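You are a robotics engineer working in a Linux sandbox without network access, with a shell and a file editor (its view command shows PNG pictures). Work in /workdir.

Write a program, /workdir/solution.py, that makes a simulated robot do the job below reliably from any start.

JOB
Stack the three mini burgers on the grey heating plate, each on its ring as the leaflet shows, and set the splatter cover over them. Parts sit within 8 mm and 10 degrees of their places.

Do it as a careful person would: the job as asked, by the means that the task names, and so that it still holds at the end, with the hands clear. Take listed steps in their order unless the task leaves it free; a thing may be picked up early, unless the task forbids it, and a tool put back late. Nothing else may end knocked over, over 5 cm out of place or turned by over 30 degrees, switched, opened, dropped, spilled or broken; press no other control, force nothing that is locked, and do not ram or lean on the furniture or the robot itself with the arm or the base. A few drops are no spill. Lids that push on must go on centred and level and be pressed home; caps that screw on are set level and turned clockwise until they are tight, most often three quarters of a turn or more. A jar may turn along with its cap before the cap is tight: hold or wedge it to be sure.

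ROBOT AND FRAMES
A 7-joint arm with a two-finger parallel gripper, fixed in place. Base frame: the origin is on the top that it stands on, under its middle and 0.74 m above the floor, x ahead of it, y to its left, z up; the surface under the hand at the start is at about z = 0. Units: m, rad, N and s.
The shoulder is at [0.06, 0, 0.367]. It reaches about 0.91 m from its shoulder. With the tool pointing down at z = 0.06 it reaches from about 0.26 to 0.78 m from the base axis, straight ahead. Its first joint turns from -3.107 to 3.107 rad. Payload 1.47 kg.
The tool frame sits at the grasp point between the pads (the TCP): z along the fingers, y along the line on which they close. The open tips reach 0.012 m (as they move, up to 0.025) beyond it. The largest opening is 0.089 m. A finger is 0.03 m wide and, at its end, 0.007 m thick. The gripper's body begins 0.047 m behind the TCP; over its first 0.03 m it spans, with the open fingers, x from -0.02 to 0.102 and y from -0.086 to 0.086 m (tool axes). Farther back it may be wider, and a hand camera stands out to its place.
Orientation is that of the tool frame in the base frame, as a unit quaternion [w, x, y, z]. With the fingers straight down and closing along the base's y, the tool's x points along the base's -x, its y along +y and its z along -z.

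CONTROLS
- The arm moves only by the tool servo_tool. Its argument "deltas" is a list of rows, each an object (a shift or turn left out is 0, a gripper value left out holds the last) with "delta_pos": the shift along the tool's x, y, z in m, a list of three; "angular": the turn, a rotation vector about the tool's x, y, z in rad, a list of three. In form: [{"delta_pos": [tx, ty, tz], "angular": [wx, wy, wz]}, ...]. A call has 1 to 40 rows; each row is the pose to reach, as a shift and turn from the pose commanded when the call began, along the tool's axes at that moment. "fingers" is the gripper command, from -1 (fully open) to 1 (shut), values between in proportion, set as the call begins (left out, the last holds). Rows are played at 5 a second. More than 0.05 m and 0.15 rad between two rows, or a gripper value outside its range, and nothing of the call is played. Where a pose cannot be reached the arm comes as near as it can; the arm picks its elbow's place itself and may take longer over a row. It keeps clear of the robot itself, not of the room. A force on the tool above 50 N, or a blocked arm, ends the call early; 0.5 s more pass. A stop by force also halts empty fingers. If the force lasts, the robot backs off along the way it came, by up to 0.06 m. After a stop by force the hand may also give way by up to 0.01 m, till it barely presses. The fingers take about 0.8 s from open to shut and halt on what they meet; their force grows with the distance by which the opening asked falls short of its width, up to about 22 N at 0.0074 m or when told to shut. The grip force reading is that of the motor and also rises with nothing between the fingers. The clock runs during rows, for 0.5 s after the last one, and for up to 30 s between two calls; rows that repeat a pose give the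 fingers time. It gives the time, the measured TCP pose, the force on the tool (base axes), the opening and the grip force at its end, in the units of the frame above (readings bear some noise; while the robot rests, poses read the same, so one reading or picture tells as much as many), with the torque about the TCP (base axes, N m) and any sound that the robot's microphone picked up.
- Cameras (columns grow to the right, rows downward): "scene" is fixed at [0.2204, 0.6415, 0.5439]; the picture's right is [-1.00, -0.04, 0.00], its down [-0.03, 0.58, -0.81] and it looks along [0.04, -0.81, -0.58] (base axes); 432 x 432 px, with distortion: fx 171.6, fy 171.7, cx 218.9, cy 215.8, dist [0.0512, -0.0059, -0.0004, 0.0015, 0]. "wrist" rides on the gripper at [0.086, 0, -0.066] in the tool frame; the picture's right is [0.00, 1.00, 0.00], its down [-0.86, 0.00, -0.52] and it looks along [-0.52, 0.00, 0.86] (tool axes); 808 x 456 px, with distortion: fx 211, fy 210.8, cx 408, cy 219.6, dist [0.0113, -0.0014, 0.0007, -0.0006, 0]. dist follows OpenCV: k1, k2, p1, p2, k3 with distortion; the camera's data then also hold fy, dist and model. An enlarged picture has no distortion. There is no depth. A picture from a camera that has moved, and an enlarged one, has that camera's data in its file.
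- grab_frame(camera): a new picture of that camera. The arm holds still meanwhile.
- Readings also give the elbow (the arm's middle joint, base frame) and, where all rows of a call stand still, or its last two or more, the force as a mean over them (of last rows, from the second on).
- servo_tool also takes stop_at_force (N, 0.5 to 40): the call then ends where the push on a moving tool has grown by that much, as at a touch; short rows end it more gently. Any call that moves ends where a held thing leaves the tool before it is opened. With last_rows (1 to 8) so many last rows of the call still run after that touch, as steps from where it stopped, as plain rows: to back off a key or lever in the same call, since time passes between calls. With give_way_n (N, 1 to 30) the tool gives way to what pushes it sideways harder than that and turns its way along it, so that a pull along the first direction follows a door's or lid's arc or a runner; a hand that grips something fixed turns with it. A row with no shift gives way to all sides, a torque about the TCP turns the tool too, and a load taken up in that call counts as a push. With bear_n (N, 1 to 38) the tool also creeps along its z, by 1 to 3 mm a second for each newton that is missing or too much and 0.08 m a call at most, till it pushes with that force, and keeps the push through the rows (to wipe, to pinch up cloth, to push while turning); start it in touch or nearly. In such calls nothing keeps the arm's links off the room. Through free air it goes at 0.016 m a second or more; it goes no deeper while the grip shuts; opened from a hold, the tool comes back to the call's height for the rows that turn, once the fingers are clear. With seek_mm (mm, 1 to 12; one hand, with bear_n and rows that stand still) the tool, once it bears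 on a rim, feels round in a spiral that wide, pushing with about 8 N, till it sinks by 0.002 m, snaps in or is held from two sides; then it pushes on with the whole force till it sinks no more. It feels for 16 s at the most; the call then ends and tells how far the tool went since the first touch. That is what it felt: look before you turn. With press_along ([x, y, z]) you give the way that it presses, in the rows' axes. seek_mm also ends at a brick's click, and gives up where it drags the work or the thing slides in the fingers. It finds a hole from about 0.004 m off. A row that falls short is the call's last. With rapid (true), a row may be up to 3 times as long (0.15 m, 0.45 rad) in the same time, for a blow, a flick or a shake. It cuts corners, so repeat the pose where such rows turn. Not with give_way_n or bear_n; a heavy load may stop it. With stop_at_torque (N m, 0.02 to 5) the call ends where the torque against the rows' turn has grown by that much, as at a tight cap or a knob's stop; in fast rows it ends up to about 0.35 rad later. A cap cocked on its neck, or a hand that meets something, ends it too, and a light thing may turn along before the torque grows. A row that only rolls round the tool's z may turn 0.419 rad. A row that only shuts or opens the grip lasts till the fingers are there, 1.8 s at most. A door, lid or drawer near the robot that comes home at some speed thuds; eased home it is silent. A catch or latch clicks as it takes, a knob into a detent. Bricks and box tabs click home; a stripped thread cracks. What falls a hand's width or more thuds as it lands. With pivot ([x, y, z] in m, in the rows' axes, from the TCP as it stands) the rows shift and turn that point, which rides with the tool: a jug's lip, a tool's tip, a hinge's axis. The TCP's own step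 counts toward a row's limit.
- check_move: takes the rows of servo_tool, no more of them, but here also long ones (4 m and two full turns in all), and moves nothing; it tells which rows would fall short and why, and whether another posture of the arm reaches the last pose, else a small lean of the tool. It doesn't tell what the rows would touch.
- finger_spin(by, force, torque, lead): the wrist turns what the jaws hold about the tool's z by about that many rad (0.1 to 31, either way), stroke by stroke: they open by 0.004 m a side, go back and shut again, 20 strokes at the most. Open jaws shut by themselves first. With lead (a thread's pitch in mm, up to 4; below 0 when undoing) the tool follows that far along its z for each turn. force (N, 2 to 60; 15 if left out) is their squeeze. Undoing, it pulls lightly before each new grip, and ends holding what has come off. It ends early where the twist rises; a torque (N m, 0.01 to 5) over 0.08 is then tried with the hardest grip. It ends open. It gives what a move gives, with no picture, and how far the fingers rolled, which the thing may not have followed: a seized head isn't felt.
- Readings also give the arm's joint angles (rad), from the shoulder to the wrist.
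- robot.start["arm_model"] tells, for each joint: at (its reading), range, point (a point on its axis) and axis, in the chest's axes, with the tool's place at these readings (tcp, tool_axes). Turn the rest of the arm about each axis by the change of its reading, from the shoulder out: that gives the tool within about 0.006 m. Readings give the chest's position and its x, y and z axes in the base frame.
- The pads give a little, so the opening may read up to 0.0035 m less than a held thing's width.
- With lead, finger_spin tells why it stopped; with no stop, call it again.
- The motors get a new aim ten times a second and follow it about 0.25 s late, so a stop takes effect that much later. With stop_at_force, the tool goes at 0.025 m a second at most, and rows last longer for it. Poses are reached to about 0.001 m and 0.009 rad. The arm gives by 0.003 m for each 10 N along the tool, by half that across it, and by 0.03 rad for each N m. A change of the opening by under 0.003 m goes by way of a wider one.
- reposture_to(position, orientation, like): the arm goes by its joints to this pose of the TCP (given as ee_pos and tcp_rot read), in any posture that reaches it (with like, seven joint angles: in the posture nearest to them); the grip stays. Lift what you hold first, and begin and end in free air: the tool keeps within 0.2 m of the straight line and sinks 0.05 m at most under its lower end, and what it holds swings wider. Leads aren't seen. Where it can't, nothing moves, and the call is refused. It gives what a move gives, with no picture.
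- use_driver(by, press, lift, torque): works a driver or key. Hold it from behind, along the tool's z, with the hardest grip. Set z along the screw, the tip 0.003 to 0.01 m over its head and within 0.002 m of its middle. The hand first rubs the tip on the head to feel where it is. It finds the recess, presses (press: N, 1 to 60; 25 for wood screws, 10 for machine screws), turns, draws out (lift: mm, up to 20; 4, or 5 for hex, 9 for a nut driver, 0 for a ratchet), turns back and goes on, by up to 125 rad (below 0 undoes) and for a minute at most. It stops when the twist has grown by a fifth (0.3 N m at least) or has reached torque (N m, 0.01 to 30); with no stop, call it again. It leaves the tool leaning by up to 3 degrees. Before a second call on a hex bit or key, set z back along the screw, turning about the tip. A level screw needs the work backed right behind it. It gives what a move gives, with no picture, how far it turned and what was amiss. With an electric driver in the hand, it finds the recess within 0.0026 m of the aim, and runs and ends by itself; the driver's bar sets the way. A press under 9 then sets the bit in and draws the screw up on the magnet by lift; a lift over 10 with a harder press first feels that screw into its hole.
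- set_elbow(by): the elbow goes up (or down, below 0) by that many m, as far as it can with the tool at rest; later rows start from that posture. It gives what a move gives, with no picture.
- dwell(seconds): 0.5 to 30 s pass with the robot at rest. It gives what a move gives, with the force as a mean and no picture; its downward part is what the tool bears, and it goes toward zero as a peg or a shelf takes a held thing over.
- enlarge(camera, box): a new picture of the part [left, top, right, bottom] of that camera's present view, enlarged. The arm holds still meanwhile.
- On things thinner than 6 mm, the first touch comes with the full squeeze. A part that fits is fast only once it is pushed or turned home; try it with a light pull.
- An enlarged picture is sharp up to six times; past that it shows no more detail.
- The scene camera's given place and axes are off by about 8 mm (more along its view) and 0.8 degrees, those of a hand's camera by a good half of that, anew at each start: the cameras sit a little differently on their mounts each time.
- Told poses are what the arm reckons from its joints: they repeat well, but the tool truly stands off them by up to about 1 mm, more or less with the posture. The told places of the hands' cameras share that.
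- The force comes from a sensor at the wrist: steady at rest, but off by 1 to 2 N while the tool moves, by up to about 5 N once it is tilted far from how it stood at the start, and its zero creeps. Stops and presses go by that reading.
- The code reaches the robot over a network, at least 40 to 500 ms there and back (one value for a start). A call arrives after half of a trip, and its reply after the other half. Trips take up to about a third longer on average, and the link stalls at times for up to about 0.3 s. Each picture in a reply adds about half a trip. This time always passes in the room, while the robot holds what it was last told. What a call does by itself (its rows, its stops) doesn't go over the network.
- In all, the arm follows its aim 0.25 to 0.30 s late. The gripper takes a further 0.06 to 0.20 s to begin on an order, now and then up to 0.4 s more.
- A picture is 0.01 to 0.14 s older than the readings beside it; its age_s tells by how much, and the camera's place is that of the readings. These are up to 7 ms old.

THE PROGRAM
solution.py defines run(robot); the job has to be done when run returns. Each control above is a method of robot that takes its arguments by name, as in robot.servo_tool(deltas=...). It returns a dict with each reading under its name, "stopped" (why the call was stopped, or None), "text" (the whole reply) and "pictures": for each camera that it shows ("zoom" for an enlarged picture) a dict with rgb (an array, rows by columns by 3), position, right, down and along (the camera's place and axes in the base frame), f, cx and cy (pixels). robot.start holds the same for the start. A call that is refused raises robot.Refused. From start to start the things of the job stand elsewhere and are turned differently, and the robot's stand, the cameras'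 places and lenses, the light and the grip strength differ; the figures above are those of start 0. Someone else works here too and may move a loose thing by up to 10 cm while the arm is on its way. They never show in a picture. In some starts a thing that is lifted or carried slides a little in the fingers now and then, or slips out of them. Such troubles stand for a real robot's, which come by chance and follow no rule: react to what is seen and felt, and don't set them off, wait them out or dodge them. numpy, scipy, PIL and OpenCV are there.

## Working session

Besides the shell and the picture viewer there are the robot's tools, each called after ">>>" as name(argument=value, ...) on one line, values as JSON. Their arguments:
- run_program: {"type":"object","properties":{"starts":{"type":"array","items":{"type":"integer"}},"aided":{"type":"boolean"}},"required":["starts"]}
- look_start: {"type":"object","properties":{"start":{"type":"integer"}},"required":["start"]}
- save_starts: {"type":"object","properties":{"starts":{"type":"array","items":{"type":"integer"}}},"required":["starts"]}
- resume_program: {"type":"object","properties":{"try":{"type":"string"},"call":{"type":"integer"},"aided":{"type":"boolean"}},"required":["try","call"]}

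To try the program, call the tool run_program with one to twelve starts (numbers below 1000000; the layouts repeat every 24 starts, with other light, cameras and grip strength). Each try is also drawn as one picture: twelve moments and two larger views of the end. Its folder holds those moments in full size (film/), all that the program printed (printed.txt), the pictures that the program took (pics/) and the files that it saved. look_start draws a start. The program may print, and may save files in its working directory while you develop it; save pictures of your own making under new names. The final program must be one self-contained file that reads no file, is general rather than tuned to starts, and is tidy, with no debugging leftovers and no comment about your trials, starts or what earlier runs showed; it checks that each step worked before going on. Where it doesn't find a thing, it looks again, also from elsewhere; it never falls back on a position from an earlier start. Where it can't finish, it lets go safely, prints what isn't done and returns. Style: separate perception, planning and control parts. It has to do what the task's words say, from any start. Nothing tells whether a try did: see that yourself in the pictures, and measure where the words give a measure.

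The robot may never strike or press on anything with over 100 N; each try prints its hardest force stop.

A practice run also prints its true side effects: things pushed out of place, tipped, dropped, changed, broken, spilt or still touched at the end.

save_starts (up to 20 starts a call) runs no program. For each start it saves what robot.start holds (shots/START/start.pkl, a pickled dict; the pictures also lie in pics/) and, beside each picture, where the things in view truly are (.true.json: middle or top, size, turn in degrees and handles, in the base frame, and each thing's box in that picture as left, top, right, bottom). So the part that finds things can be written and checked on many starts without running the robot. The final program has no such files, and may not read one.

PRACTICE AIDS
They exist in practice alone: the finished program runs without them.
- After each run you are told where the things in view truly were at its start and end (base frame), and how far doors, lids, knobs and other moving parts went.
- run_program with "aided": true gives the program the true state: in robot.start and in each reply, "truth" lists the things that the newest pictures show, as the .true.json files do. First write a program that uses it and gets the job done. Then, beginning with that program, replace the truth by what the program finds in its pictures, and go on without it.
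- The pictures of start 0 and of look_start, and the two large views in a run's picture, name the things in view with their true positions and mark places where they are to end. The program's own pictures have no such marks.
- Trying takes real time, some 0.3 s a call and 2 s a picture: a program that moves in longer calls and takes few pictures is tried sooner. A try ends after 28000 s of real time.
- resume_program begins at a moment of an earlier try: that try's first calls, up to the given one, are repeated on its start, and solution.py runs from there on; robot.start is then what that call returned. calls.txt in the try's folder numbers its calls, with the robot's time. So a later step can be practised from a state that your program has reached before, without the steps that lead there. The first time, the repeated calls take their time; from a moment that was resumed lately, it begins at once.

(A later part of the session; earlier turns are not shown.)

```bash
cd /workdir && cat src/h_control.py src/i_steps.py
```

```text
# =============================================================================
# Control
# =============================================================================

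TOUCH_FORCE = 3.5
FOOD_GRIP = 4.3
GRIP_RATE = 2100.0      # N for each m by which the opening asked falls short


class Arm:
    """The robot's controls in terms of poses, with its latest readings."""

    def __init__(self, robot):
        self.robot, self.reading = robot, robot.start
        self.camera = Camera()
        self.asked, self.squeezes = WIDEST_OPENING, {}

    @property
    def tool(self):
        w, x, y, z = self.reading["tcp_rot"]
        return make_pose(self.reading["ee_pos"], Rotation.from_quat([x, y, z, w]).as_rotvec())

    @property
    def joints(self):
        return np.array(self.reading["joint angles"])

    @property
    def opening(self):
        return self.reading["width"]

    def call(self, control, **arguments):
        try:
            reply = getattr(self.robot, control)(**arguments)
        except self.robot.Refused as refusal:
            raise Trouble(f"{control} was refused: {refusal}") from None
        if "ee_pos" in reply:
            self.reading = reply
        return reply

    def look(self):
        picture = self.call("grab_frame", camera="wrist")["pictures"]["wrist"]
        return View(self.camera, picture, self.tool, self.opening)

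    def is_at(self, pose, tolerance=0.003):
        shift, turn = difference(self.tool, pose)
        return shift < tolerance and turn < 10 * tolerance

    def follow(self, goal, parts, **extras):
        """Moves the tool along a straight line, in rows that end at these parts of the way."""
        change = inverse(self.tool) @ goal
        rows = [{"delta_pos": (change[:3, 3] * part).tolist(),
                 "angular": (turn_of(change) * part).tolist()} for part in parts]
        self.call("servo_tool", deltas=rows, **extras)

    def slide(self, goal):
        """Moves the tool straight through free air. Tells whether it got there."""
        shift, turn = difference(self.tool, goal)
        count = int(min(39, max(shift / 0.025, turn / 0.1))) + 1
        self.follow(goal, np.arange(1, count + 1) / count)
        return self.is_at(goal)

    def feel_to(self, goal):
        """Moves the tool straight, ever more slowly, till a touch. Tells how far it stayed short."""
        way = max(difference(self.tool, goal)[0], 0.001)
        left = np.r_[np.arange(0.0, 0.004, 0.001), 0.004, 0.006, np.arange(0.009, 0.12, 0.004)]
        self.follow(goal, 1 - left[left < way][::-1] / way, stop_at_force=TOUCH_FORCE)
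        return difference(self.tool, goal)[0] if self.reading["stopped"] else 0.0

    def swing(self, tool, joints):
        """Moves by the joints to a pose."""
        x, y, z, w = Rotation.from_matrix(tool[:3, :3]).as_quat().tolist()
        self.call("reposture_to", position=tool[:3, 3].tolist(), orientation=[w, x, y, z],
                  like=joints.tolist())
        return self.is_at(tool, 0.008)

    def set_fingers(self, opening, settle=0):
        self.asked = opening
        command = float(np.clip(1 - 2 * opening / WIDEST_OPENING, -1, 1))
        self.call("servo_tool", deltas=[{}] * (1 + settle), fingers=command)

    def grip(self, kind):
        """Shuts the fingers on a thing: hard on the cover's knob, well short of a dent on food."""
        squeeze = self.squeezes.get(kind, kind.squeeze)
        for _ in range(3):
            self.set_fingers(kind.width - squeeze, settle=3)
            if self.reading["stopped"]:
                self.call("dwell", seconds=1.0)
            missing = FOOD_GRIP - self.reading["grip_force"]
            if kind is COVER or abs(missing) < 1.3:
                self.squeezes[kind] = squeeze
                return
            squeeze += float(np.clip(missing / GRIP_RATE, -0.001, 0.0012))

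    def holds(self):
        """Whether something keeps the fingers from the opening that they were asked for."""
        return self.reading["grip_force"] + GRIP_RATE * (self.opening - self.asked) > 3.0


# =============================================================================
# The job's steps
# =============================================================================

SURVEY_BEARINGS = np.array([-1.4, -0.7, 0.0, 0.7, 1.4])
MOST_TROUBLES = 14


class Job:
    """Surveys the table, builds the burgers layer by layer and covers them."""

    def __init__(self, robot):
        self.arm, self.scene = Arm(robot), Scene()
        self.planner = Planner(Kinematics(robot.start), self.scene)
        self.load = None
        self.settings = Counter()       # how often a part was set on each (ring, layer)
        self.covered = False

    # ---- Moving about ----

    def go(self, goal):
        """Brings the hand to a pose through free air."""
        arm, planner = self.arm, self.planner
        for attempt in range(4):
            posture = planner.kinematics.solve(goal, arm.joints)
            near = difference(arm.tool, goal)[0] < 0.16 and posture is not None \
                and is_like(posture, arm.joints)
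            if near and attempt != 1 and planner.line_is_clear(arm.tool, goal, arm.opening, self.load):
                arrived = arm.slide(goal)
            else:
                route = next(planner.routes(arm.joints, goal, arm.opening, self.load), None)
                if route is None:
                    raise Trouble("there is no clear way for the hand")
                arrived = all(self.sweep(joints) for joints in route)
            self.check_load()
            if arrived:
                return
        raise Trouble("the hand does not get where it should")

    def sweep(self, goal):
        """Moves the joints straight to a posture, or else the tool along the same way."""
        arm, chain = self.arm, self.planner.kinematics.chain
        stages = int(abs(goal[0] - arm.joints[0])) + 1
        for joints in np.linspace(arm.joints, goal, stages + 1)[1:]:
            try:
                arrived = arm.swing(chain(joints)[0], joints)
            except Trouble:
                count = int(np.abs(joints - arm.joints).max() / 0.4) + 1
                arrived = all(arm.slide(chain(each)[0])
                              for each in np.linspace(arm.joints, joints, count + 1)[1:])
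            if not arrived:
                return False
        return True

    def look_from(self, poses):
        """Views from those of the poses that the hand can get to."""
        views = []
        for pose in poses:
            if self.planner.room(pose, self.arm.opening, self.load) < 0.02 \
                    or self.planner.strain(pose) == np.inf:
                continue
            try:
                self.go(pose)
            except Trouble as trouble:
                print(f"A viewpoint is left out: {trouble}.")
                continue
            views.append(self.arm.look())
        return views

    def look_round(self, radius, z, lean, twist=0.0):
        """Views from a row of bearings, beginning at the nearer end."""
        bearings = SURVEY_BEARINGS[::-1] if bearing_of(self.arm.tool) > 0 else SURVEY_BEARINGS
        return self.look_from(hand_out(bearing, radius, z, lean) @ level_pose(0, 0, 0, twist)
                              for bearing in bearings)

    def look_at_plate(self, count=4):
        """Views of the plate from different sides and heights."""
        poses = []
        for along, z, twist, lean in ((0.0, 0.23, 0.0, 0.3), (0.06, 0.17, 1.6, 0.0),
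                                      (0.0, 0.16, 0.0, 0.0), (-0.06, 0.17, -1.6, 0.0))[:count]:
            spot = self.scene.plate.pose @ make_pose((along, 0, 0))
            radius = max(np.linalg.norm(spot[:2, 3] - SHOULDER), 0.26 + 0.25 * lean)
            poses.append(hand_out(bearing_of(spot), radius, z, lean) @ level_pose(0, 0, 0, twist))
        return self.look_from(poses)

    # ---- Finding things ----

    def survey(self):
        """Finds all things anew. The first time, it also calibrates the camera."""
        arm, scene = self.arm, self.scene
        first = not arm.camera.calibrated
        arm.set_fingers(WIDEST_OPENING)
        if first:
            self.go(hand_out(bearing_of(arm.tool), 0.44, 0.39, 0.45))
        views = self.look_round(0.44, 0.39, 0.45)
        if len(views) < 2:
            raise Trouble("the table cannot be surveyed")
        if first:
            arm.camera.balance(views)
            scene.plate = Thing(PLATE, sight_plate(scene, views))
            read_furniture(scene, views)
            read_cover(scene, views)
        views += self.measure_plate(views, calibrate=first)
        arm.camera.calibrated = True
        read_furniture(scene, views)
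        read_cover(scene, views)
        complete = read_parts(scene, views)
        while self.drop_disturbed(views):
            complete = read_parts(scene, views)
        for radius, z, lean, twist in ((0.28, 0.24, 0.0, 1.5), (0.58, 0.36, 0.5, 0.0)):
            if not complete:
                views += self.look_round(radius, z, lean, twist)
                complete = read_parts(scene, views)

    def measure_plate(self, wide_views, calibrate=False):
        """Measures the plate's pose, given views from afar. Returns the close views it took."""
        scene = self.scene
        if not calibrate:
            rough = sight_plate(scene, wide_views)
            turn = wrap(yaw_of(rough) - yaw_of(scene.plate.pose), np.pi)
            scene.move_plate(level_pose(*rough[:3, 3], yaw_of(scene.plate.pose) + turn))
        views = self.look_at_plate()
        if len(views) < 2:
            raise Trouble("the plate cannot be seen from near")
        fit = fit_plate(views + wide_views, scene.plate.pose, calibrate)
        if fit.support < FOUND:
            raise Trouble("the plate's outline does not fit")
        scene.move_plate(read_dots(views, fit.pose) if calibrate else fit.pose)
        return views

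    def drop_disturbed(self, views):
        """Takes the top parts that are no longer in their places off the burgers' lists."""
        scene, disturbed = self.scene, False
        for stack in filter(None, scene.stacks):
            top = Thing(stack[-1].kind, stack[-1].pose)
            if any(ground_distance(top.pose, part.pose) < 0.055 for part in scene.loose):
                continue
            nearest = best_views(scene, views, top, 2)
            if refit(scene, top, nearest, but=stack[-1]):
                moved = ground_distance(top.pose, stack[-1].pose) > 0.005
            else:
                moved = all(is_gone(scene, top, view) for view in nearest)
            if moved:
                stack.pop()
                disturbed = True
        return disturbed

    def check_plate(self, view):
        """Raises a Trouble if a view shows that the plate is not where it was."""
        pose = self.scene.plate.pose
        fit = fit_outline([view], PLATE, pose, FLAT, 0.008, self.scene.screens())
        if fit.sight > 0.3 and (fit.support < 0.3 or ground_distance(fit.pose, pose) > 0.0035
                                or abs(wrap(yaw_of(fit.pose) - yaw_of(pose))) > 0.03):
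            raise Trouble("the plate is not where it was")

    def find(self, thing, views):
        """Corrects a part's or the cover's pose from close views. Tells whether it is there."""
        if thing.kind is not COVER:
            return refit(self.scene, thing, views)
        fit = locate_cover(self.scene, views, thing.pose, STANDING)
        if fit is not None:
            thing.pose = fit.pose
        return fit is not None

    # ---- Handling a thing ----

    def plan_grip(self, thing, goal, near=None):
        grip = self.planner.grip(thing, goal, near)
        if grip is None:
            raise Trouble(f"there is no way to grip the {thing.kind.name}")
        return grip

    def approach(self, thing, goal):
        """Brings the open hand just above a thing, looking twice on the way. Returns the grip."""
        arm, opening = self.arm, thing.kind.width + SPARE_OPENING
        for _ in range(3):
            grip = self.plan_grip(thing, goal)
            self.go(self.planner.viewpoint(grip, arm.opening))
            far = arm.look()
            follow_parts(self.scene, far)
            if not self.find(thing, [far]):
                break
            if ground_distance(thing.pose, arm.tool) > 0.13:
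                continue
            grip = self.plan_grip(thing, goal, grip)
            arm.set_fingers(opening)
            self.go(shifted(grip, thing.pose[:3, 2] * ABOVE))
            close, before = arm.look(), thing.pose
            if not self.find(thing, [close]):
                follow_parts(self.scene, close)
            elif ground_distance(thing.pose, before) < 0.006 and self.find(thing, [far, close]):
                return self.plan_grip(thing, goal, grip)
        raise Trouble(f"the {thing.kind.name} is not where it was")

    def pick(self, thing, grip):
        """Grips a thing, lifts it and checks that it came along."""
        arm, kind, axis = self.arm, thing.kind, thing.pose[:3, 2]
        self.go(shifted(grip, axis * ABOVE))
        short = arm.feel_to(grip)
        if short > 0.004:
            arm.slide(shifted(grip, axis * HOVER))
            raise Trouble(f"a finger met something at the {kind.name}")
        if short:
            arm.slide(shifted(arm.tool, axis * 0.002))
        arm.grip(kind)
        in_hand = inverse(arm.tool) @ thing.pose
        in_hand[1, 3] = 0.0
        self.load = Load(thing, in_hand)
        self.check_load()
        self.carry(shifted(grip, axis * HOVER))

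    def check_load(self):
        """Raises a Trouble if the fingers have lost their load."""
        if self.load is not None and not self.arm.holds():
            name = self.load.thing.kind.name
            self.let_go()
            raise Lost(f"the {name} is not in the hand")

    def carry(self, goal):
        """Takes the load a short, straight way."""
        for _ in range(3):
            arrived = self.arm.slide(goal)
            self.check_load()
            if arrived:
                return
        raise Trouble("the hand does not get where it should")

    def look_at_load(self):
        """Looks how the load sits in the hand, and returns the view."""
        self.check_load()
        view = self.arm.look()
        self.load.pose = locate_held(self.scene, view, self.load.thing.kind, self.load.pose)
        return view

    def let_go(self):
        """Opens the hand and notes its load as lying under it."""
        arm, thing = self.arm, self.load.thing
        pose = arm.tool @ self.load.pose
        arm.set_fingers(thing.kind.width + SPARE_OPENING)
        foot = COVER.outline[COVER.outline[:, 2] == 0] if thing.kind is COVER else np.zeros((1, 3))
        height = np.median(self.scene.ground(transform(pose, foot), but=thing))
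        thing.pose, self.load = level_pose(*pose[:2, 3], height, yaw_of(pose)), None

    def plan_set_down(self, goal, near=None):
        tool = self.planner.set_down(self.load, goal, near)[1]
        if tool is None:
            raise Trouble(f"there is no way to set the {self.load.thing.kind.name} down")
        return tool

    def put(self, goal):
        """Carries the load to a goal, sets it down gently and returns a view from above."""
        arm, thing = self.arm, self.load.thing
        tool = self.plan_set_down(goal)
        height = COVER_HOVER if thing.kind is COVER else HOVER
        self.go(raised(tool, height))
        view = self.look_at_load()
        if self.scene.plate.heights(goal[None, :3, 3])[0]:
            self.check_plate(view)
        tool = self.plan_set_down(goal, tool)
        if thing.kind is COVER:
            self.carry(raised(tool, height))
        self.carry(raised(tool, 0.018))
        arm.feel_to(raised(tool, 0.0003))
        self.let_go()
        arm.slide(raised(tool, HOVER))
        return arm.look()

    def transfer(self, thing, goal):
        """Moves a thing to a goal and looks where it came to lie."""
        grip = self.approach(thing, goal)
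        if self.adopt(thing):
            self.arm.slide(raised(self.arm.tool, 0.02))
            return
        self.pick(thing, grip)
        view = self.put(goal)
        if not self.find(thing, [view]):
            raise Lost(f"the {thing.kind.name} is not where it was set down")
        self.adopt(thing)

    # ---- The burgers and the cover ----

    def open_rings(self):
        """The rings that still lack their part of the leaflet's present step."""
        stacks = self.scene.stacks
        layer = min(map(len, stacks))
        return [ring for ring, stack in enumerate(stacks) if len(stack) == layer < len(RECIPES[ring])]

    def adopt(self, thing):
        """Counts a thing as done if it sits well in a place that waits for it."""
        scene = self.scene
        if thing.kind is COVER:
            seat = raised(scene.plate.pose, PLATE_FLOOR)
            self.covered = sits_at(thing, seat, 0.004, np.pi)
            return self.covered
        for ring in self.open_rings():
            stack = scene.stacks[ring]
            tolerance = min(0.003 + 0.001 * self.settings[ring, len(stack)], 0.0065)
            if RECIPES[ring][len(stack)] is thing.kind \
                    and sits_at(thing, scene.next_place(ring), tolerance, np.pi / 2):
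                scene.loose.remove(thing)
                stack.append(thing)
                return True
        return False

    def next_move(self):
        """The next part to move and its goal. What lies astray on the plate goes first."""
        scene, planner = self.scene, self.planner
        strays = [part for part in scene.loose if scene.lies_on_plate(part)]
        moves = [(part, ring) for ring in self.open_rings() for part in strays or scene.loose
                 if part.kind is RECIPES[ring][len(scene.stacks[ring])]
                 and all(other is part or ground_distance(other.pose, scene.next_place(ring)) > 0.062
                         for other in strays)]
        moves.sort(key=lambda move: ground_distance(move[0].pose, scene.next_place(move[1])))
        for part, ring in moves:
            if planner.grip(part, scene.next_place(ring)) is not None:
                self.settings[ring, len(scene.stacks[ring])] += 1
                return part, scene.next_place(ring)
        wanted = [part for part, _ in moves]
        in_the_way = [other for part in wanted for other in scene.loose
                      if ground_distance(part.pose, other.pose) < 0.14 and other not in wanted]
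        for part in strays + wanted + in_the_way:
            for place in planner.parking_places(part):
                if planner.grip(part, place) is not None:
                    return part, place
        raise Trouble("no part for the next step can be found or gripped")

    def step(self):
        """Does the next move of the job."""
        if self.open_rings():
            self.transfer(*self.next_move())
        elif self.drop_disturbed(self.look_at_plate(1)):
            raise Trouble("a burger has been disturbed")
        else:
            self.transfer(self.scene.cover, raised(self.scene.plate.pose, PLATE_FLOOR))

    def unload(self):
        """Sets down whatever the hand still holds, where it does no harm."""
        if self.load is None:
            return
        thing = self.load.thing
        for place in [thing.pose] + self.planner.parking_places(thing):
            try:
                if self.load is not None:
                    self.put(place)
            except Trouble as trouble:
                print(f"Setting down failed: {trouble}.")
        if self.load is not None:
            self.arm.feel_to(raised(self.arm.tool, -0.1))
            self.let_go()

    def withdraw(self):
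        """Takes the empty hand well above the table."""
        try:
            self.go(hand_out(bearing_of(self.arm.tool), 0.4, 0.32, 0.2))
        except Trouble:
            self.arm.slide(raised(self.arm.tool, 0.1))

    def work(self):
        """Works till the cover is on, surveying the table anew after a trouble."""
        surveyed, troubles = False, 0
        for _ in range(60):
            try:
                if not surveyed:
                    self.survey()
                    surveyed = True
                self.step()
            except Trouble as trouble:
                print(f"Trouble: {trouble}.")
                troubles += 1
                surveyed = surveyed and isinstance(trouble, Lost)
                self.unload()
            if self.covered or troubles == MOST_TROUBLES:
                break
        self.withdraw()

    def report(self):
        if self.covered:
            print("Done: the three burgers are stacked and covered.")
            return
        for ring, (recipe, stack) in enumerate(zip(RECIPES, self.scene.stacks), 1):
            if len(stack) < len(recipe):
                print(f"Not done: burger {ring} lacks", ", ".join(k.name for k in recipe[len(stack):]))
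        print("Not done: the cover is not in its place.")


def sits_at(thing, place, tolerance, period):
    """Whether a thing lies level at a place, and turned to it if it is not round."""
    turn = wrap(yaw_of(thing.pose) - yaw_of(place), period)
    return (ground_distance(thing.pose, place) < tolerance and tilt_of(thing.pose) < 0.08
            and abs(thing.pose[2, 3] - place[2, 3]) < 0.003
            and (abs(turn) < 0.09 or not (thing.kind.square or thing.kind is COVER)))


def run(robot):
    job = Job(robot)
    job.work()
    job.report()
```

```bash
cd /workdir && cat src/f_scene.py dev/simplan.py dev/wrap.py
```

```text
# =============================================================================
# Perception: the scene
# =============================================================================

ROUGH = (0.01, 0.01, 0.006, 0.12, 0.12, 0.3)        # spreads of a part's pose, as for FLAT
LEANING = (0.004, 0.004, 0.0007, 0.035, 0.035, 0.1)
ANYWHERE = (0.01, 0.01, 0.02, 0.3, 0.3, 0.3)
IN_HAND = (0.003, 0.0007, 0.0015, 0.03, 0.08, 0.03)
STANDING = (0.01, 0.01, 0.0005, 0.002, 0.002, 0.1)  # spreads of the cover's pose
HANGING = (0.002, 0.002, 0.002, 0.01, 0.01, 0.1)
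FOUND = 0.45                                        # the least support of a fit that counts


class Scene:
    """What is known of the things on the table."""

    def __init__(self):
        self.stand = Thing(STAND, np.eye(4))
        self.plate = self.cover = self.leaflet = self.table = None
        self.boards, self.loose = [], []
        self.stacks = [[] for _ in RECIPES]

    def things(self, but=None):
        known = [self.stand, self.plate, self.cover, self.leaflet, *self.boards, *self.loose,
                 *(part for stack in self.stacks for part in stack)]
        return [thing for thing in known if thing is not None and thing is not but]

    def screens(self):
        """The corners of the tall things that hide others."""
        return [transform(thing.pose, thing.kind.outline)
                for thing in (self.stand, self.leaflet) if thing is not None]

    def clearance(self, points, but=None, radii=0.0):
        """How near these points, or balls round them, come to the table or to a thing."""
        least = np.min(points[:, 2] - radii)
        for thing in self.things(but):
            near = np.linalg.norm(points[:, :2] - thing.pose[:2, 3], axis=1) - radii
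            if near.min() < thing.kind.extent + min(least, 0.03):
                least = min(least, np.min(thing.distance(points) - radii))
        return float(least)

    def ground(self, points, but=None):
        """The height of whatever lies under these points."""
        return np.max([thing.heights(points) for thing in self.things(but)
                       if thing not in (self.stand, self.leaflet)], axis=0)

    def next_place(self, ring):
        """The pose for the next part on a ring."""
        height = PLATE_FLOOR + sum(part.kind.height for part in self.stacks[ring])
        return self.plate.pose @ make_pose((RING_PLACES[ring], 0, height))

    def lies_on_plate(self, part):
        foot = transform(part.pose, circle(part.kind.width / 2 + 0.004))
        return bool(self.plate.heights(foot).any())

    def move_plate(self, pose):
        """Takes note of a new pose of the plate, with the burgers on it."""
        change = pose @ inverse(self.plate.pose)
        for thing in [self.plate] + [part for stack in self.stacks for part in stack]:
            thing.pose = change @ thing.pose


def open_table(scene, chart):
    """The cells of the table that are not under the robot's stand."""
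    return chart.table() & (scene.stand.distance(CELLS) > 0)


def sight_plate(scene, views):
    """The plate's rough pose."""
    chart = Chart(views, PLATE_FLOOR, scene.screens())
    pose = find_slab(chart, PLATE, open_table(scene, chart))
    if pose is None:
        raise Trouble("the heating plate is not in sight")
    return pose


def read_furniture(scene, views):
    """Finds the table, the boards, the leaflet and the cover."""
    scene.leaflet = None
    chart = Chart(views, 0.006, scene.screens())
    scene.table, scene.boards = open_table(scene, chart), []
    for kind in (BUN_BOARD, FILLING_BOARD):
        pose = find_slab(chart, kind, scene.table)
        if pose is None:
            raise Trouble(f"the {kind.name} is not in sight")
        if kind is FILLING_BOARD:
            pose = turn_to_rail(chart, pose, scene)
        pose = fit_outline(views, kind, pose, FLAT, 0.012, scene.screens()).pose
        scene.boards.append(Thing(kind, level_pose(*pose[:2, 3], 0, yaw_of(pose))))
    bare = scene.table & np.all([thing.distance(CELLS) > 0.01
                                 for thing in [scene.plate] + scene.boards], axis=0)
    pose = find_leaflet(Chart(views, 0.0, scene.screens()), bare)
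    if pose is None:
        raise Trouble("the leaflet is not in sight")
    scene.leaflet = Thing(LEAFLET, pose)


def turn_to_rail(chart, pose, scene):
    """The filling board's pose, turned by quarters till its rail lies under the cheddar."""
    cheese = CELLS[(chart.share(CHEDDAR.colour) > 0.5) & scene.table]

    def on_rail(pose):
        local = transform(inverse(pose), cheese)[:, :2] - (0, RAIL_PLACE)
        return (plan_distance(local, 0.26, CHEDDAR.width) < 0).sum()

    return max((pose @ level_pose(0, 0, 0, quarter * np.pi / 2) for quarter in range(4)), key=on_rail)


def read_cover(scene, views):
    pose = find_cover(views, scene.table, scene.screens())
    if pose is None:
        raise Trouble("the splatter cover is not in sight")
    scene.cover = Thing(COVER, pose)


def sight_parts(scene, views, z=0.018):
    """The parts that these views show, but for those in the burgers, best first."""
    parts = []
    for score, kind, pose in find_parts(Chart(views, z, scene.screens()), scene.table):
        stacked = any(stack[-1].kind is kind and ground_distance(stack[-1].pose, pose) < 0.045
                      for stack in scene.stacks if stack)
        if score > 0.3 and not stacked:
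            parts.append(Thing(kind, shifted(pose, (0, 0, z - kind.height * 0.7))))
    return parts


def read_parts(scene, views):
    """Lists the loose parts. Tells whether all that the burgers still need are among them."""
    wanted = Counter(kind for recipe, stack in zip(RECIPES, scene.stacks)
                     for kind in recipe[len(stack):])
    scene.loose = []
    for z in (0.018, 0.045, 0.075):
        for part in sight_parts(scene, views, z) if +wanted else ():
            known = any(ground_distance(part.pose, other.pose) < 0.03 for other in scene.loose)
            if wanted[part.kind] > 0 and not known and refit(scene, part, best_views(scene, views, part)):
                wanted[part.kind] -= 1
                scene.loose.append(part)
    return not +wanted


def follow_parts(scene, view):
    """Takes note of loose parts that a view shows at a new place."""
    for seen in sight_parts(scene, [view]):
        alike = sorted((part for part in scene.loose if part.kind is seen.kind),
                       key=lambda part: ground_distance(part.pose, seen.pose))
        if not alike or ground_distance(seen.pose, view.tool) > 0.25 \
                or ground_distance(alike[0].pose, seen.pose) < 0.008:
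            continue
        if not refit(scene, seen, [view], but=alike[0], least=0.65):
            continue
        for part in alike:
            distance = ground_distance(part.pose, seen.pose)
            if distance < 0.02 or distance < 0.2 and is_gone(scene, part, view):
                part.pose = seen.pose
                break


def is_gone(scene, part, view):
    """Whether a view shows a part's place without the part's colours."""
    points = transform(part.pose, circle(0.019, part.kind.height * 0.8))
    pixels = view.project(points)[0][None]
    shown = view.shows(pixels, screens=scene.screens())
    share = share_of(colour_shares(view.tones_of(view.colours_at(pixels))), part.kind.colour)
    return shown.mean() > 0.3 and share[shown].mean() < 0.3


def best_views(scene, views, thing, count=3):
    """The views that show a thing whole and from nearest above."""
    def quality(view):
        rim = view.project(transform(thing.pose, circle(0.03, 0.01)))[0]
        ray = view.pose[:3, 3] - thing.pose[:3, 3]
        return view.shows(rim[None], screens=scene.screens()).mean() ** 4 * ray[2] / (ray @ ray)

    return sorted(views, key=quality, reverse=True)[:count]


def rest_poses(scene, part, pose, but):
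    """The ways in which a part near this pose can rest on what lies under it."""
    radius = part.kind.width / 2
    foot = np.vstack([circle(radius), circle(radius * 0.7, count=32), circle(radius * 0.3, count=12)])
    steps = np.linspace(-0.5, 0.5, 41)
    slopes = lattice(steps, steps, [0])
    shifts = np.vstack([np.zeros(3), circle(0.003, count=6), circle(0.006, count=8)])
    middle = transform(pose, (0, 0, part.kind.height / 2))
    rests = []
    for heights in scene.ground(middle + shifts[:, None] + foot, but):
        levels = (heights - slopes @ foot.T).max(1)
        best = (levels + 0.002 * np.linalg.norm(slopes, axis=1)).argmin()
        if all(abs(levels[best] - z) > 0.002 or np.linalg.norm(slopes[best] - slope) > 0.08
               for z, slope in rests):
            rests.append((levels[best], slopes[best]))
    poses = []
    for z, slope in rests:
        tilt = make_pose(turn=np.cross(slope, (0, 0, 1)))
        foot_middle = middle - tilt[:3, 2] * part.kind.height / 2
        poses.append(shifted(tilt @ level_pose(0, 0, 0, yaw_of(pose)), (*foot_middle[:2], z)))
    return poses


def refit(scene, part, views, but=None, least=FOUND):
    """Corrects the pose of a part that lies within about a centimetre of it. Tells if it is there."""
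    def fit(guess, spread, reach):
        return fit_outline(views, part.kind, guess, spread, reach, scene.screens())

    turns = np.radians((0, 30, 60) if part.kind.square else (0,))
    rough = min((fit(part.pose @ level_pose(0, 0, 0, turn), ROUGH, 0.012) for turn in turns),
                key=lambda each: each.cost)
    best = min((fit(pose, LEANING if tilt_of(pose) > 0.01 else FLAT, 0.005)
                for pose in rest_poses(scene, part, rough.pose, but or part)),
               key=lambda each: each.cost)
    if len(views) > 1 and best.support < 0.7:
        free = fit(rough.pose, ANYWHERE, 0.008)
        if free.support > max(0.7, best.support + 0.2):
            best = free
    if best.support < least or best.sight < 0.2:
        return False
    part.pose = best.pose
    return True


def locate_held(scene, view, kind, in_hand):
    """The pose of a held thing in the tool frame, corrected if the view shows it well."""
    if kind is COVER:
        fit = locate_cover(scene, [view], view.tool @ in_hand, HANGING)
    else:
        # The spreads are meant along the tool's axes, so the part's frame is turned to match them.
        turn = yaw_of(inverse(in_hand))
        turn = level_pose(0, 0, 0, turn - wrap(turn, np.pi / 2) * kind.square)
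        in_hand = in_hand @ turn
        fit = fit_outline([view], kind, view.tool @ in_hand, IN_HAND, 0.008)
    if fit is None or fit.support < FOUND and kind is not COVER:
        return in_hand
    return inverse(view.tool) @ fit.pose


def locate_cover(scene, views, guess, spread):
    """The cover's fit: its knob tells where it is, its faint outline how it is turned."""
    to_knob = make_pose((0, 0, KNOB_FOOT))
    knob = fit_outline(views, KNOB, guess @ to_knob, spread, 0.008, scene.screens())
    if knob.support < FOUND:
        return None
    about_knob = (0.0005, 0.0005, 0.0005, spread[3], spread[4], 0.05)
    return fit_outline(views, COVER, knob.pose @ inverse(to_knob), about_knob, 0.008, scene.screens())
"""offline run of the job's planning with perfect perception. usage: simplan.py run-globs"""
exec(open('/workdir/dev/load.py').read())
KN={k.name:k for k in NAMES.values()}; KN['stand']=STAND
def load_scene(d,n=1):
    sc=Scene()
    for name,pose in pickle.load(open(d+'/scene%d.pkl'%n,'rb')):
        if name=='table': sc.table=pose; continue
        t=Thing(KN[name],pose)
        if t.kind in PARTS: sc.loose.append(t)
        elif t.kind is PLATE: sc.plate=t
        elif t.kind is COVER: sc.cover=t
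        elif t.kind is LEAFLET: sc.leaflet=t
        elif t.kind is not STAND: sc.boards.append(t)
    return sc
class FakeArm:
    def __init__(s,K): s.K=K; s.tool=hand_out(0,.44,.39,.45); s.joints=K.solve(s.tool); s.opening=.089; s.reading={'stopped':None}; s.log=[]
    def slide(s,g):
        q=s.K.solve(g,s.joints); s.tool=g
        if q is not None and not is_like(q,s.joints): s.log.append('X!')
        if q is None: s.log.append('X')
        else: s.joints=q; s.log.append('s')
        return True
    def feel_to(s,g): s.slide(g); return 0.0
    def swing(s,t,q): s.tool,s.joints=t,q; s.log.append('W'); return True
    def set_fingers(s,o,settle=0): s.opening=o
    def grip(s,k): s.opening=k.width
    def holds(s): return True
    def look(s): return None
follow_parts=lambda *a: None; locate_held=lambda sc,v,k,p: p
class Sim(Job):
    def find(s,t,v): return True
    def check_plate(s,v): pass
    def drop_disturbed(s,v): return False
    def survey(s): raise SystemExit
    def approach(s,t,g):
        r=Job.approach(s,t,g); s.info='%-14s %s tilt %2.0f grip tw %5.2f ln %5.2f'%(t.kind.name,t.pose[:2,3].round(2),np.degrees(tilt_of(t.pose)),twist_of(r),np.arcsin((inverse(t.pose)@r)[2,0])); return r
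    def let_go(s):
        s.info+=' | put tw %5.2f q %s'%(twist_of(s.arm.tool),s.arm.joints.round(1)); Job.let_go(s)
def simulate(d,verbose):
    class R: start=pickle.load(open('/workdir/shots/0/start.pkl','rb'))
    j=Sim(R); j.scene=j.planner.scene=load_scene(d); j.arm=FakeArm(j.planner.kinematics); t00=time.time(); n=0; mx=0
    while not j.covered and n<30:
        t0=time.time(); j.arm.log=[]; n+=1; j.info=''
        try: j.step()
        except Trouble as e: print(os.path.basename(d),'move',n,'TROUBLE',e,j.info); return j
        if verbose: print(n,j.info,''.join(j.arm.log),'%.1fs'%(time.time()-t0))
        elif 'X' in j.arm.log: print('   unreachable',n,j.info,''.join(j.arm.log))
    print(os.path.basename(d),'moves',n,'covered',j.covered,'cpu %.0f'%(time.time()-t00)); return j
if sys.argv[0].endswith('simplan.py'):
    for a in sys.argv[1:]:
        for d in sorted(glob.glob('/workdir/runs/%s*'%a)):
            if os.path.exists(d+'/scene1.pkl'): simulate(d,'-v' in sys.argv)


# ---- dev logging ----
import pickle as _pk, time as _tm, traceback as _tb
_LOG=[]; _STATE={'t':0,'truth':None}
_NM={'mini bun base':BASE,'mini bun top':TOP,'mini patty':PATTY,'chicken fillet':CHICKEN,'onion ring':ONION,'tomato slice':TOMATO,'cheddar square':CHEDDAR,'heating plate':PLATE,'splatter cover':COVER}
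_f=open('dev.txt','w')
def _say(*a): print('%6.1f'%_STATE['t'],*a,file=_f,flush=True)
_print=print
def print(*a,**k):
    if 'file' not in k: _say('PRINT',*a)
    _print(*a,**k)
class _Proxy:
    def __init__(s,r): s.r=r; s.start=r.start; s.Refused=r.Refused; _LOG.append(('start',{},_strip(r.start)))
    def __getattr__(s,n):
        def f(**k):
            try: rep=getattr(s.r,n)(**k)
            except s.r.Refused as e: _LOG.append((n,k,str(e))); _say('REFUSED',n,e); raise
            _LOG.append((n,k,_strip(rep))); _STATE['t']=rep.get('time_s',_STATE['t']); _STATE['n']=len(_LOG)-1
            if rep.get('truth'): _STATE['truth']=rep['truth']
            if rep.get('stopped') or rep.get('sound'): _say('#%d STOP'%(len(_LOG)-1),n,rep.get('stopped'),rep.get('sound'),rep.get('wrist_force'))
            return rep
        return f
def _strip(rep):
    d=dict(rep); d['pictures']={k:dict(p,rgb=cv2.imencode('.png',np.asarray(p['rgb']),[16,1])[1]) for k,p in (rep.get('pictures') or {}).items()}; return d
def _err(kind,pose):
    T=[t for t in _STATE['truth'] or [] if _NM.get(t['name']) is kind]
    c=transform(pose,(0,0,kind.height/2)); s='at %s tilt %.0f'%(c.round(4),np.degrees(tilt_of(pose)))
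    if T:
        t=min(T,key=lambda t:np.linalg.norm(c-t['centre'])); s+=' ERR %s true tilt %s'%(((c-t['centre'])*1000).round(1),t['tilt'])
        if kind.square or kind in (COVER,PLATE): s+=' yawerr %.1f'%np.degrees(wrap(yaw_of(pose)-np.radians(t['yaw']),np.pi/2))
    return s
_fo=fit_outline
def fit_outline(*a,**k):
    f=_fo(*a,**k); _STATE.setdefault('fits',[]).append(f); return f
def _sup(pose):
    F=_STATE.pop('fits',[]); m=[f for f in F if pose is not None and np.allclose(f.pose,pose,atol=1e-6)]
    return ('sup %.2f sight %.2f'%(m[-1].support,m[-1].sight)) if m else 'sups %s'%[round(f.support,2) for f in F[-5:]]
def _hook(name,after):
    o=getattr(Job,name)
    def g(self,*a,**k):
        _STATE.pop('fits',None)
        try: r=o(self,*a,**k)
        except Trouble: _say('#%s'%_STATE.get('n'),name,'raised',_sup(None)); raise
        after(self,r,*a,**k); return r
    setattr(Job,name,g)
_hook('find',lambda s,r,t,v: _say('#%d find'%_STATE['n'],t.kind.name,len(v),r,_err(t.kind,t.pose),_sup(t.pose if r else None)))
_hook('look_at_load',lambda s,r: _say('#%d held'%_STATE['n'],(s.load.pose[:3,3]*1000).round(1),'w',s.arm.opening,'g',s.arm.reading['grip_force'],_err(s.load.thing.kind,s.arm.tool@s.load.pose),_sup(s.arm.tool@s.load.pose)))
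_hook('next_move',lambda s,r: _say('MOVE',r[0].kind.name,r[0].pose[:3,3].round(3),'->',r[1][:3,3].round(4)))
_hook('approach',lambda s,r,t,g: _say('grip twist %.2f lean %.2f'%(twist_of(r),np.arcsin((inverse(t.pose)@r)[2,0])),'in hand',((inverse(r)@t.pose)[:3,3]*1000).round(1)))
_og=Arm.grip
def _g(s,k):
    n=_STATE['n']; _og(s,k); _say('squeeze',[(round(.0445*(1-a['fingers']),4),r['width'],r['grip_force']) for c,a,r in _LOG[n+1:] if 'fingers' in a])
Arm.grip=_g
_of=Arm.feel_to
def _ft(s,g):
    r=_of(s,g)
    if r: _say('short %.4f'%r)
    return r
Arm.feel_to=_ft
_hook('let_go',lambda s,r: _say('let go twist %.2f'%twist_of(s.arm.tool),s.arm.joints.round(2),s.arm.reading['wrist_force']))
_hook('adopt',lambda s,r,t: r and _say('adopted',t.kind.name))
_hook('check_plate',lambda s,r,v: _say('plate',((_STATE['fits'][-1].pose-s.scene.plate.pose)[:2,3]*1000).round(1),_sup(None)))
_hook('survey',lambda s,r: _say('SURVEY',len(s.scene.loose),'plate',_err(PLATE,s.scene.plate.pose),'mount',s.arm.camera.mount[:3,3].round(4),turn_of(s.arm.camera.mount).round(4)))
def _dump(s,r):
    _STATE['ns']=_STATE.get('ns',0)+1
    _pk.dump([(t.kind.name,t.pose) for t in s.scene.things()]+[('table',s.scene.table)],open('scene%d.pkl'%_STATE['ns'],'wb'))
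_hook('survey',_dump)
_run=run
def run(robot):
    try: _run(_Proxy(robot))
    except Exception: _say(_tb.format_exc()); raise
    finally: _say('cpu',_tm.process_time()); _pk.dump(_LOG,open('replay.pkl','wb'))
```

```bash
cd /workdir && time python dev/simplan.py 009 010 011 012 2>&1 | tail -40
```

```text
Still running in the background as job /tmp/bash_jobs.1000/7fff36c7947f (pid 3538).
```

```bash
cd /workdir && cat /tmp/bash_jobs.1000/7fff36c7947f/stdout; ps aux --sort=-%cpu | head -5; cat src/c_view.py src/d_fit.py
```

```text
USER       PID %CPU %MEM    VSZ   RSS TTY      STAT START   TIME COMMAND
root         1  0.2  0.3  65908 13860 ?        S<Ll 17:55   0:21 /process_api --firecracker-init --addr 0.0.0.0:2024 --max-ws-buffer-size 32768 --block-local-connections --log-vsock-port 5002 --control-vsock-port 5001 --listen-vsock-port 2024 --tcp-readiness-only --auth-required
root      2217  0.2  0.0      0     0 ?        I    18:57   0:08 [kdamond.0]


# =============================================================================
# Perception: colours and views
# =============================================================================

# A tone is (log red/green, log green/blue, log green), each less that of the table's green.
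# A colour has one or more shades. A shade has a weight, a mean tone, three spreads and three
# drifts: of the first hue with the brightness, and of the second with brightness and first hue.
SHADES = (
    ("table", 1.63, 0.002, -0.011, 0.00, 0.014, 0.026, 0.15, -0.01, -0.08, -0.35),
    ("table", 0.37, 0.023, 0.063, -0.42, 0.018, 0.034, 0.26, -0.03, -0.14, 0.22),
    ("veiled table", 1.00, 0.033, -0.069, -0.14, 0.019, 0.029, 0.12, -0.02, -0.08, -0.57),
    ("grey", 1.50, 0.099, -0.178, -0.49, 0.016, 0.027, 0.26, -0.03, -0.07, 0.22),
    ("white", 1.19, 0.131, -0.119, 0.35, 0.012, 0.021, 0.13, -0.02, -0.05, 0.06),
    ("white", 0.31, 0.149, -0.070, 0.01, 0.015, 0.028, 0.20, -0.05, -0.08, 0.71),
    ("wood", 0.69, 0.303, 0.056, -0.03, 0.024, 0.034, 0.16, -0.08, 0.02, 1.49),
    ("wood", 0.81, 0.351, 0.179, -0.15, 0.021, 0.036, 0.18, -0.08, -0.04, 1.23),
    ("crumb", 0.50, 0.193, 0.067, 0.38, 0.016, 0.021, 0.11, -0.06, -0.03, 0.26),
    ("crumb", 0.42, 0.220, 0.099, 0.11, 0.014, 0.025, 0.16, -0.04, -0.07, 0.56),
    ("crumb", 0.08, 0.265, 0.236, -0.57, 0.023, 0.038, 0.25, -0.11, -0.09, 1.01),
    ("crust", 0.20, 0.441, 0.214, -0.13, 0.036, 0.057, 0.17, -0.16, -0.03, 1.57),
    ("crust", 0.32, 0.504, 0.431, -0.32, 0.037, 0.055, 0.17, -0.12, -0.08, 1.20),
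    ("crust", 0.23, 0.412, 0.437, -0.33, 0.048, 0.049, 0.18, -0.09, -0.11, 0.73),
    ("crust", 0.24, 0.357, 0.464, -0.52, 0.050, 0.056, 0.27, -0.04, -0.17, 0.96),
    ("breading", 0.49, 0.534, 0.522, -0.16, 0.022, 0.045, 0.11, -0.06, -0.07, 1.20),
    ("breading", 0.51, 0.580, 0.715, -0.74, 0.037, 0.105, 0.26, -0.07, -0.14, 2.13),
    ("beef", 0.37, 0.293, -0.077, -0.48, 0.041, 0.029, 0.19, -0.14, -0.04, 0.55),
    ("beef", 0.57, 0.420, 0.104, -0.94, 0.041, 0.043, 0.23, -0.04, -0.10, 0.78),
    ("beef", 0.07, 0.286, 0.181, -1.15, 0.082, 0.061, 0.55, -0.26, -0.16, 0.25),
    ("batter", 0.47, 0.298, 0.416, 0.10, 0.017, 0.044, 0.14, -0.04, -0.10, 1.61),
    ("batter", 0.53, 0.316, 0.506, -0.15, 0.020, 0.057, 0.19, -0.06, -0.12, 2.38),
    ("cheese", 0.57, 0.416, 1.184, 0.03, 0.016, 0.115, 0.14, -0.03, -0.03, 3.40),
    ("cheese", 0.43, 0.398, 0.761, -0.06, 0.032, 0.127, 0.24, -0.09, -0.12, 5.05),
    ("tomato", 0.17, 0.659, -0.059, -0.27, 0.081, 0.035, 0.36, -0.53, 0.00, 0.35),
    ("tomato", 0.62, 0.968, 0.261, -0.68, 0.076, 0.069, 0.15, -0.29, -0.08, 0.69),
    ("tomato", 0.17, 1.177, 0.242, -1.09, 0.087, 0.068, 0.28, -0.26, -0.04, 0.44),
    ("tomato", 0.05, 0.938, 0.227, -1.48, 0.178, 0.082, 0.29, -0.52, -0.17, 0.17),
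    ("red", 0.11, 0.554, -0.022, -0.55, 0.128, 0.040, 0.33, -0.80, -0.12, 0.03),
    ("red", 0.89, 1.071, 0.043, -1.04, 0.073, 0.043, 0.25, -0.26, -0.23, 0.10),
    ("black", 1.00, 0.139, 0.002, -1.42, 0.038, 0.055, 0.27, -0.04, -0.05, -0.12),
)
SHADE_DATA = np.array([row[1:] for row in SHADES], np.float32)
COLOURS = list(dict.fromkeys(row[0] for row in SHADES))
SHADE_COLOURS = np.array([[row[0] == colour for colour in COLOURS] for row in SHADES], np.float32)


def raw_tones(rgb):
    red, green, blue = np.moveaxis(np.log(rgb + 4), -1, 0)
    return np.stack([red - green, green - blue, green], -1)


def colour_shares(tones):
    """How likely each of the COLOURS is for each tone."""
    weight, mean, spread, drift = np.split(SHADE_DATA.T, [1, 4, 7])
    first, second, light = (tones[..., axis, None] - mean[axis] for axis in range(3))
    distance = ((light / spread[2]) ** 2 + ((first - drift[0] * light) / spread[0]) ** 2
                + ((second - drift[1] * light - drift[2] * first) / spread[1]) ** 2)
    odds = ((1 + distance / 6) ** -4.5 * (weight[0] / spread.prod(0))) @ SHADE_COLOURS
    return odds / (odds.sum(-1, keepdims=True) + 0.02)


def share_of(shares, colour):
    return shares[..., COLOURS.index(colour)]


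class Camera:
    """What is learnt about the hand camera: its true mount and its picture of the table's green."""

    def __init__(self):
        self.mount, self.calibrated = np.eye(4), False
        self.table_tone = np.zeros(3, np.float32)

    def balance(self, views):
        tones = raw_tones(np.vstack([view.rgb[::4, ::4].reshape(-1, 3) for view in views]))
        green = (tones[:, 0] - 0.45 * tones[:, 1] < -0.085) & (tones[:, 2] > 3.7)
        if green.sum() < 500:
            raise Trouble("the table does not show in the pictures")
        self.table_tone = np.median(tones[green], axis=0)


class View:
    """One picture of the hand camera, undistorted, with the hand's state at that moment."""

    def __init__(self, camera, picture, tool, opening):
        self.camera, self.tool, self.opening = camera, tool, opening
        self.focus = np.array([picture["f"], picture.get("fy", picture["f"])])
        self.middle = np.array([picture["cx"], picture["cy"]]) - 0.5
        axes = np.c_[picture["right"], picture["down"], picture["along"]]
        self.told = make_pose(picture["position"], turn_of(axes))
        lens = np.r_[np.c_[np.diag(self.focus), self.middle], [(0, 0, 1)]]
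        distortion = np.array(picture.get("dist", [0.0] * 5), float)
        rgb = np.asarray(picture["rgb"], np.float32)
        self.rgb = cv2.GaussianBlur(cv2.undistort(rgb, lens, distortion), (0, 0), 0.7)
        self.frame = cv2.undistort(np.ones_like(rgb[..., 0]), lens, distortion)

    @property
    def pose(self):
        return self.told @ self.camera.mount

    def project(self, points):
        """The pixels of points and their depths. What lies behind the camera lands far outside."""
        local = transform(inverse(self.pose), points)
        depth = np.maximum(local[..., 2], 1e-3)
        return local[..., :2] / depth[..., None] * self.focus + self.middle, depth

    def colours_at(self, pixels):
        return sample(self.rgb, pixels)

    def tones_of(self, colours):
        return raw_tones(colours) - self.camera.table_tone

    def shows(self, pixels, fingers=True, screens=()):
        """Which pixels lie in the picture and are hidden neither by the hand nor by the screens."""
        hidden = [transform(self.tool, lattice((0.0, 0.034), (-0.055, 0.055), (PALM, PALM - 0.02)))]
        if fingers:
            hidden += [transform(self.tool, piece) for piece in finger_pieces(self.opening)]
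        mask = self.frame.copy()
        for points in hidden + list(screens):
            corners = np.clip(self.project(points)[0], -1e4, 1e4).astype(np.int32)
            cv2.fillConvexPoly(mask, cv2.convexHull(corners), 0)
        return sample(cv2.erode(mask, np.ones((7, 7)), borderValue=0), pixels) > 0.99


def sample(image, pixels):
    """The image's values at these pixels, which come as a table of rows."""
    return cv2.remap(image, np.clip(pixels, -9, 9999).astype(np.float32), None, cv2.INTER_LINEAR)


def finger_pieces(opening):
    """The corners of the fingers' convex pieces in the tool frame."""
    sections = finger_sections(opening)
    return [np.vstack([lattice((-0.016, 0.016), (side * inner, side * outer), [z])
                       for z, inner, outer in pair])
            for side in (-1, 1) for pair in zip(sections, sections[1:])]


# =============================================================================
# Perception: fitting outlines
# =============================================================================

STRIDE = 0.5        # pixels between the samples on a search line
FINGER_SHADOW = 0.007
TONE_STEPS = (0.04, 0.06, 0.15)


@dataclass
class Edges:
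    """Points on a model, and where a view shows them along their search lines."""
    view: View
    points: np.ndarray
    pixels: np.ndarray
    normals: np.ndarray
    noise: np.ndarray
    sought: int

    def errors(self, pose):
        seen = self.view.project(transform(pose, self.points))[0]
        return ((seen - self.pixels) * self.normals).sum(1) / self.noise


@dataclass
class Fit:
    pose: np.ndarray
    support: float      # the share of the outline in sight that lies on a fitting edge
    sight: float        # the share of the outline that is in sight
    cost: float


def silhouette(view, kind, pose, count):
    """Evenly spread points on the outline that a view has of a thing, and their outward normals."""
    pixels = view.project(transform(pose, kind.outline))[0]
    loop = cv2.convexHull(pixels.astype(np.float32), returnPoints=False).ravel()
    corners = kind.outline[np.r_[loop, loop[0]]]
    sides = np.diff(pixels[np.r_[loop, loop[0]]], axis=0)
    ends = np.r_[0, np.cumsum(np.linalg.norm(np.diff(corners, axis=0), axis=1))]
    along = (np.arange(count) + 0.5) / count * ends[-1]
    points = np.stack([np.interp(along, ends, axis) for axis in corners.T], -1)
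    sides = sides[np.searchsorted(ends, along) - 1]
    return points, sides[:, ::-1] * (1, -1) / np.linalg.norm(sides, axis=1)[:, None]


def line_colours(view, pixels, normals, offsets):
    """The colours along the search lines, each the mean of three lines side by side."""
    lines = pixels[:, None] + offsets[:, None] * normals[:, None]
    across = (normals[:, ::-1] * (1, -1))[:, None]
    return sum(view.colours_at(lines + step * across) for step in (-1, 0, 1)) / 3


def common_shift(scores, offsets, normals, reach):
    """How far each line's edge lies out under the one shift of the picture that scores best."""
    steps = np.linspace(-reach, reach, 21)
    shifts = lattice(steps, steps, [0])[:, :2]
    outs = shifts[np.linalg.norm(shifts, axis=1) <= reach] @ normals.T
    columns = np.rint((outs - offsets[0]) / STRIDE).astype(int)
    return outs[scores[np.arange(len(normals)), columns].sum(1).argmax()]


def find_edges(view, kind, pose, reach, count, screens):
    """Searches across a thing's expected outline for where its colours end."""
    points, normals = silhouette(view, kind, pose, count)
    pixels, depth = view.project(transform(pose, points))
    in_hand = transform(inverse(view.tool) @ pose, points)
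    gripped = np.abs(in_hand[:, 1:]).max() < view.opening / 2 + 0.02 and view.opening < kind.width + 0.004
    clear = view.shows(pixels[None], not gripped, screens)[0]
    if gripped:     # The fingers darken what lies next to them.
        clear &= (np.abs(in_hand[:, 1]) < view.opening / 2 - FINGER_SHADOW) | (np.abs(in_hand[:, 0]) > 0.023)
    points, normals, pixels, depth = points[clear], normals[clear], pixels[clear], depth[clear]
    if len(points) < 6:
        return Edges(view, points[:0], pixels[:0], normals[:0], depth[:0], 0)
    scale = view.focus[0] / np.median(depth)
    reach, band = max(2.0, reach * scale), int(max(2.5, 0.003 * scale) / STRIDE)
    half = int(reach / STRIDE) + band + 3
    offsets = np.arange(-half, half + 1) * STRIDE
    colours = line_colours(view, pixels, normals, offsets)
    tones = view.tones_of(colours)
    share = cv2.blur(share_of(colour_shares(tones), kind.colour), (band, 1))
    inside, outside = np.roll(share, band // 2 + 2, 1), np.roll(share, -(band // 2 + 2), 1)
    contrast = np.linalg.norm((np.roll(tones, 2, 1) - np.roll(tones, -2, 1)) / TONE_STEPS, axis=2)
    scores = np.clip(inside - outside + inside * contrast / (contrast + 2), 0, None)
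    scores[:, np.abs(offsets) > reach] = 0
    expected = common_shift(scores, offsets, normals, reach)
    best = (scores / (1 + ((offsets - expected[:, None]) / (0.6 * reach)) ** 2)).argmax(1)
    found = offsets[best]
    change = np.linalg.norm(np.gradient(colours, axis=1), axis=2)
    for _ in range(3):
        weights = (change * np.exp(-((offsets - found[:, None]) / 2.0) ** 2)) ** 2 + 1e-9
        found = weights @ offsets / weights.sum(1)
    good = scores[np.arange(len(best)), best] > 0.4
    noise = 0.3 + 0.0003 * view.focus[0] / depth
    return Edges(view, points[good], (pixels + found[:, None] * normals)[good], normals[good],
                 noise[good], len(points))


def soften(errors):
    """Residuals that give far outliers little say, and a row of like edges less than its count."""
    return 0.5 * np.arcsinh(errors)


def fit_outline(views, kind, guess, spread, reach=0.008, screens=()):
    """The pose near a guess at which a thing's outline fits the views best.

    spread tells how far the guess may be off, along and about its own axes.
    """
    count = 64 if kind in PARTS or kind is KNOB else 160
    spread, step = np.array(spread), np.zeros(6)

    def pose_at(step):
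        return guess @ make_pose(step[:3] * spread[:3], step[3:] * spread[3:])

    def errors(step):
        pose = pose_at(step)
        return np.concatenate([each.errors(pose) for each in edges])

    for narrowing in (1, 0.6, 0.3):
        edges = [find_edges(view, kind, pose_at(step), max(0.002, reach * narrowing), count, screens)
                 for view in views]
        step = least_squares(lambda step: np.r_[soften(errors(step)), step], step,
                             method="lm", diff_step=None, xtol=1e-3, ftol=1e-3).x
    left = errors(step)
    sought = max(1, sum(each.sought for each in edges))
    misfit = np.minimum(left ** 2, 6).sum() + 6 * (sought - len(left))
    return Fit(pose_at(step), float((np.abs(left) < 2).sum() / sought), sought / count / len(views),
               float(misfit / sought * 20 + step @ step))


def find_rings(view, plate, reach):
    """Searches across the plate's rings for their pale lines."""
    unit = np.tile(circle(1.0), (len(RING_PLACES), 1))
    points = unit * RING_RADIUS + np.repeat(RING_PLACES, len(unit) // 3)[:, None] * (1, 0, 0)
    points[:, 2] = PLATE_FLOOR
    pixels, depth = view.project(transform(plate, points))
    outward = view.project(transform(plate, points + reach * unit))[0] - pixels
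    tangents = view.project(transform(plate, points + 1e-4 * np.cross(unit, (0, 0, 1))))[0] - pixels
    normals = tangents[:, ::-1] * (1, -1) / (np.linalg.norm(tangents, axis=1)[:, None] + 1e-9)
    offsets = np.linspace(-1, 1, 41)
    colours = view.colours_at(pixels[:, None] + offsets[:, None] * outward[:, None])
    light = colours.mean(2)
    ground, peak = np.maximum(light[:, 0], light[:, -1]), light.max(1)
    weights = np.clip(light - (ground + peak)[:, None] / 2, 1e-9, None)
    found = pixels + (weights @ offsets / weights.sum(1))[:, None] * outward
    on_plate = share_of(colour_shares(view.tones_of(colours[:, [0, -1]])), PLATE.colour).min(1) > 0.3
    clear = view.shows(pixels[None])[0]
    good = clear & on_plate & (peak > 1.25 * ground)
    return Edges(view, points[good], found[good], normals[good], np.full(good.sum(), 0.25),
                 int(clear.sum()))


def fit_plate(views, guess, calibrate):
    """The plate's pose from its rings and outline; with calibrate, also the camera's true mount."""
    camera = views[0].camera
    spread = np.array([0.02, 0.02, 0.1] + ([0.005] * 3 + [0.008] * 3 if calibrate else []))
    step = np.zeros(len(spread))

    def apply(step):
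        x, y, yaw, *mount = step * spread
        if calibrate:
            camera.mount = make_pose(mount[:3], mount[3:])
        return guess @ level_pose(x, y, 0, yaw)

    def residuals(step):
        pose = apply(step)
        return np.concatenate([soften(each.errors(pose)) for each in rings]
                              + [0.4 * soften(each.errors(pose)) for each in outlines] + [step])

    for reach in (0.02, 0.012, 0.008, 0.005, 0.004, 0.003):
        pose = apply(step)
        rings = [find_rings(view, pose, reach) for view in views if reach < 0.01]
        outlines = [find_edges(view, PLATE, pose, reach, 160, ()) for view in views]
        step = least_squares(residuals, step, method="lm", xtol=1e-4, ftol=1e-4).x
    pose = apply(step)
    left = np.concatenate([each.errors(pose) for each in outlines])
    sought = max(1, sum(each.sought for each in outlines))
    return Fit(pose, float((np.abs(left) < 3).sum() / sought), sought / 160 / len(views), 0.0)


def read_dots(views, plate):
    """The plate's pose with x running from the ring with one dot to the ring with three."""
    def lightness(end, side):
        dots = lattice(end * RING_PLACES[-1] + np.array([-DOT_PITCH, DOT_PITCH]),
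                       [side * DOT_SIDE], [PLATE.height])
        values = []
        for view in views:
            pixels = view.project(transform(plate, dots))[0][None]
            tones = view.tones_of(view.colours_at(pixels))[view.shows(pixels)]
            values += list(share_of(colour_shares(tones), "white") * (tones[:, 2] > -0.4))
        return np.mean(values) if values else 0.0

    ahead, behind = (max(lightness(end, side) for side in (-1, 1)) for end in (1, -1))
    if abs(ahead - behind) < 0.25:
        raise Trouble("the plate's dots cannot be read")
    return plate if ahead > behind else plate @ level_pose(0, 0, 0, np.pi)
```

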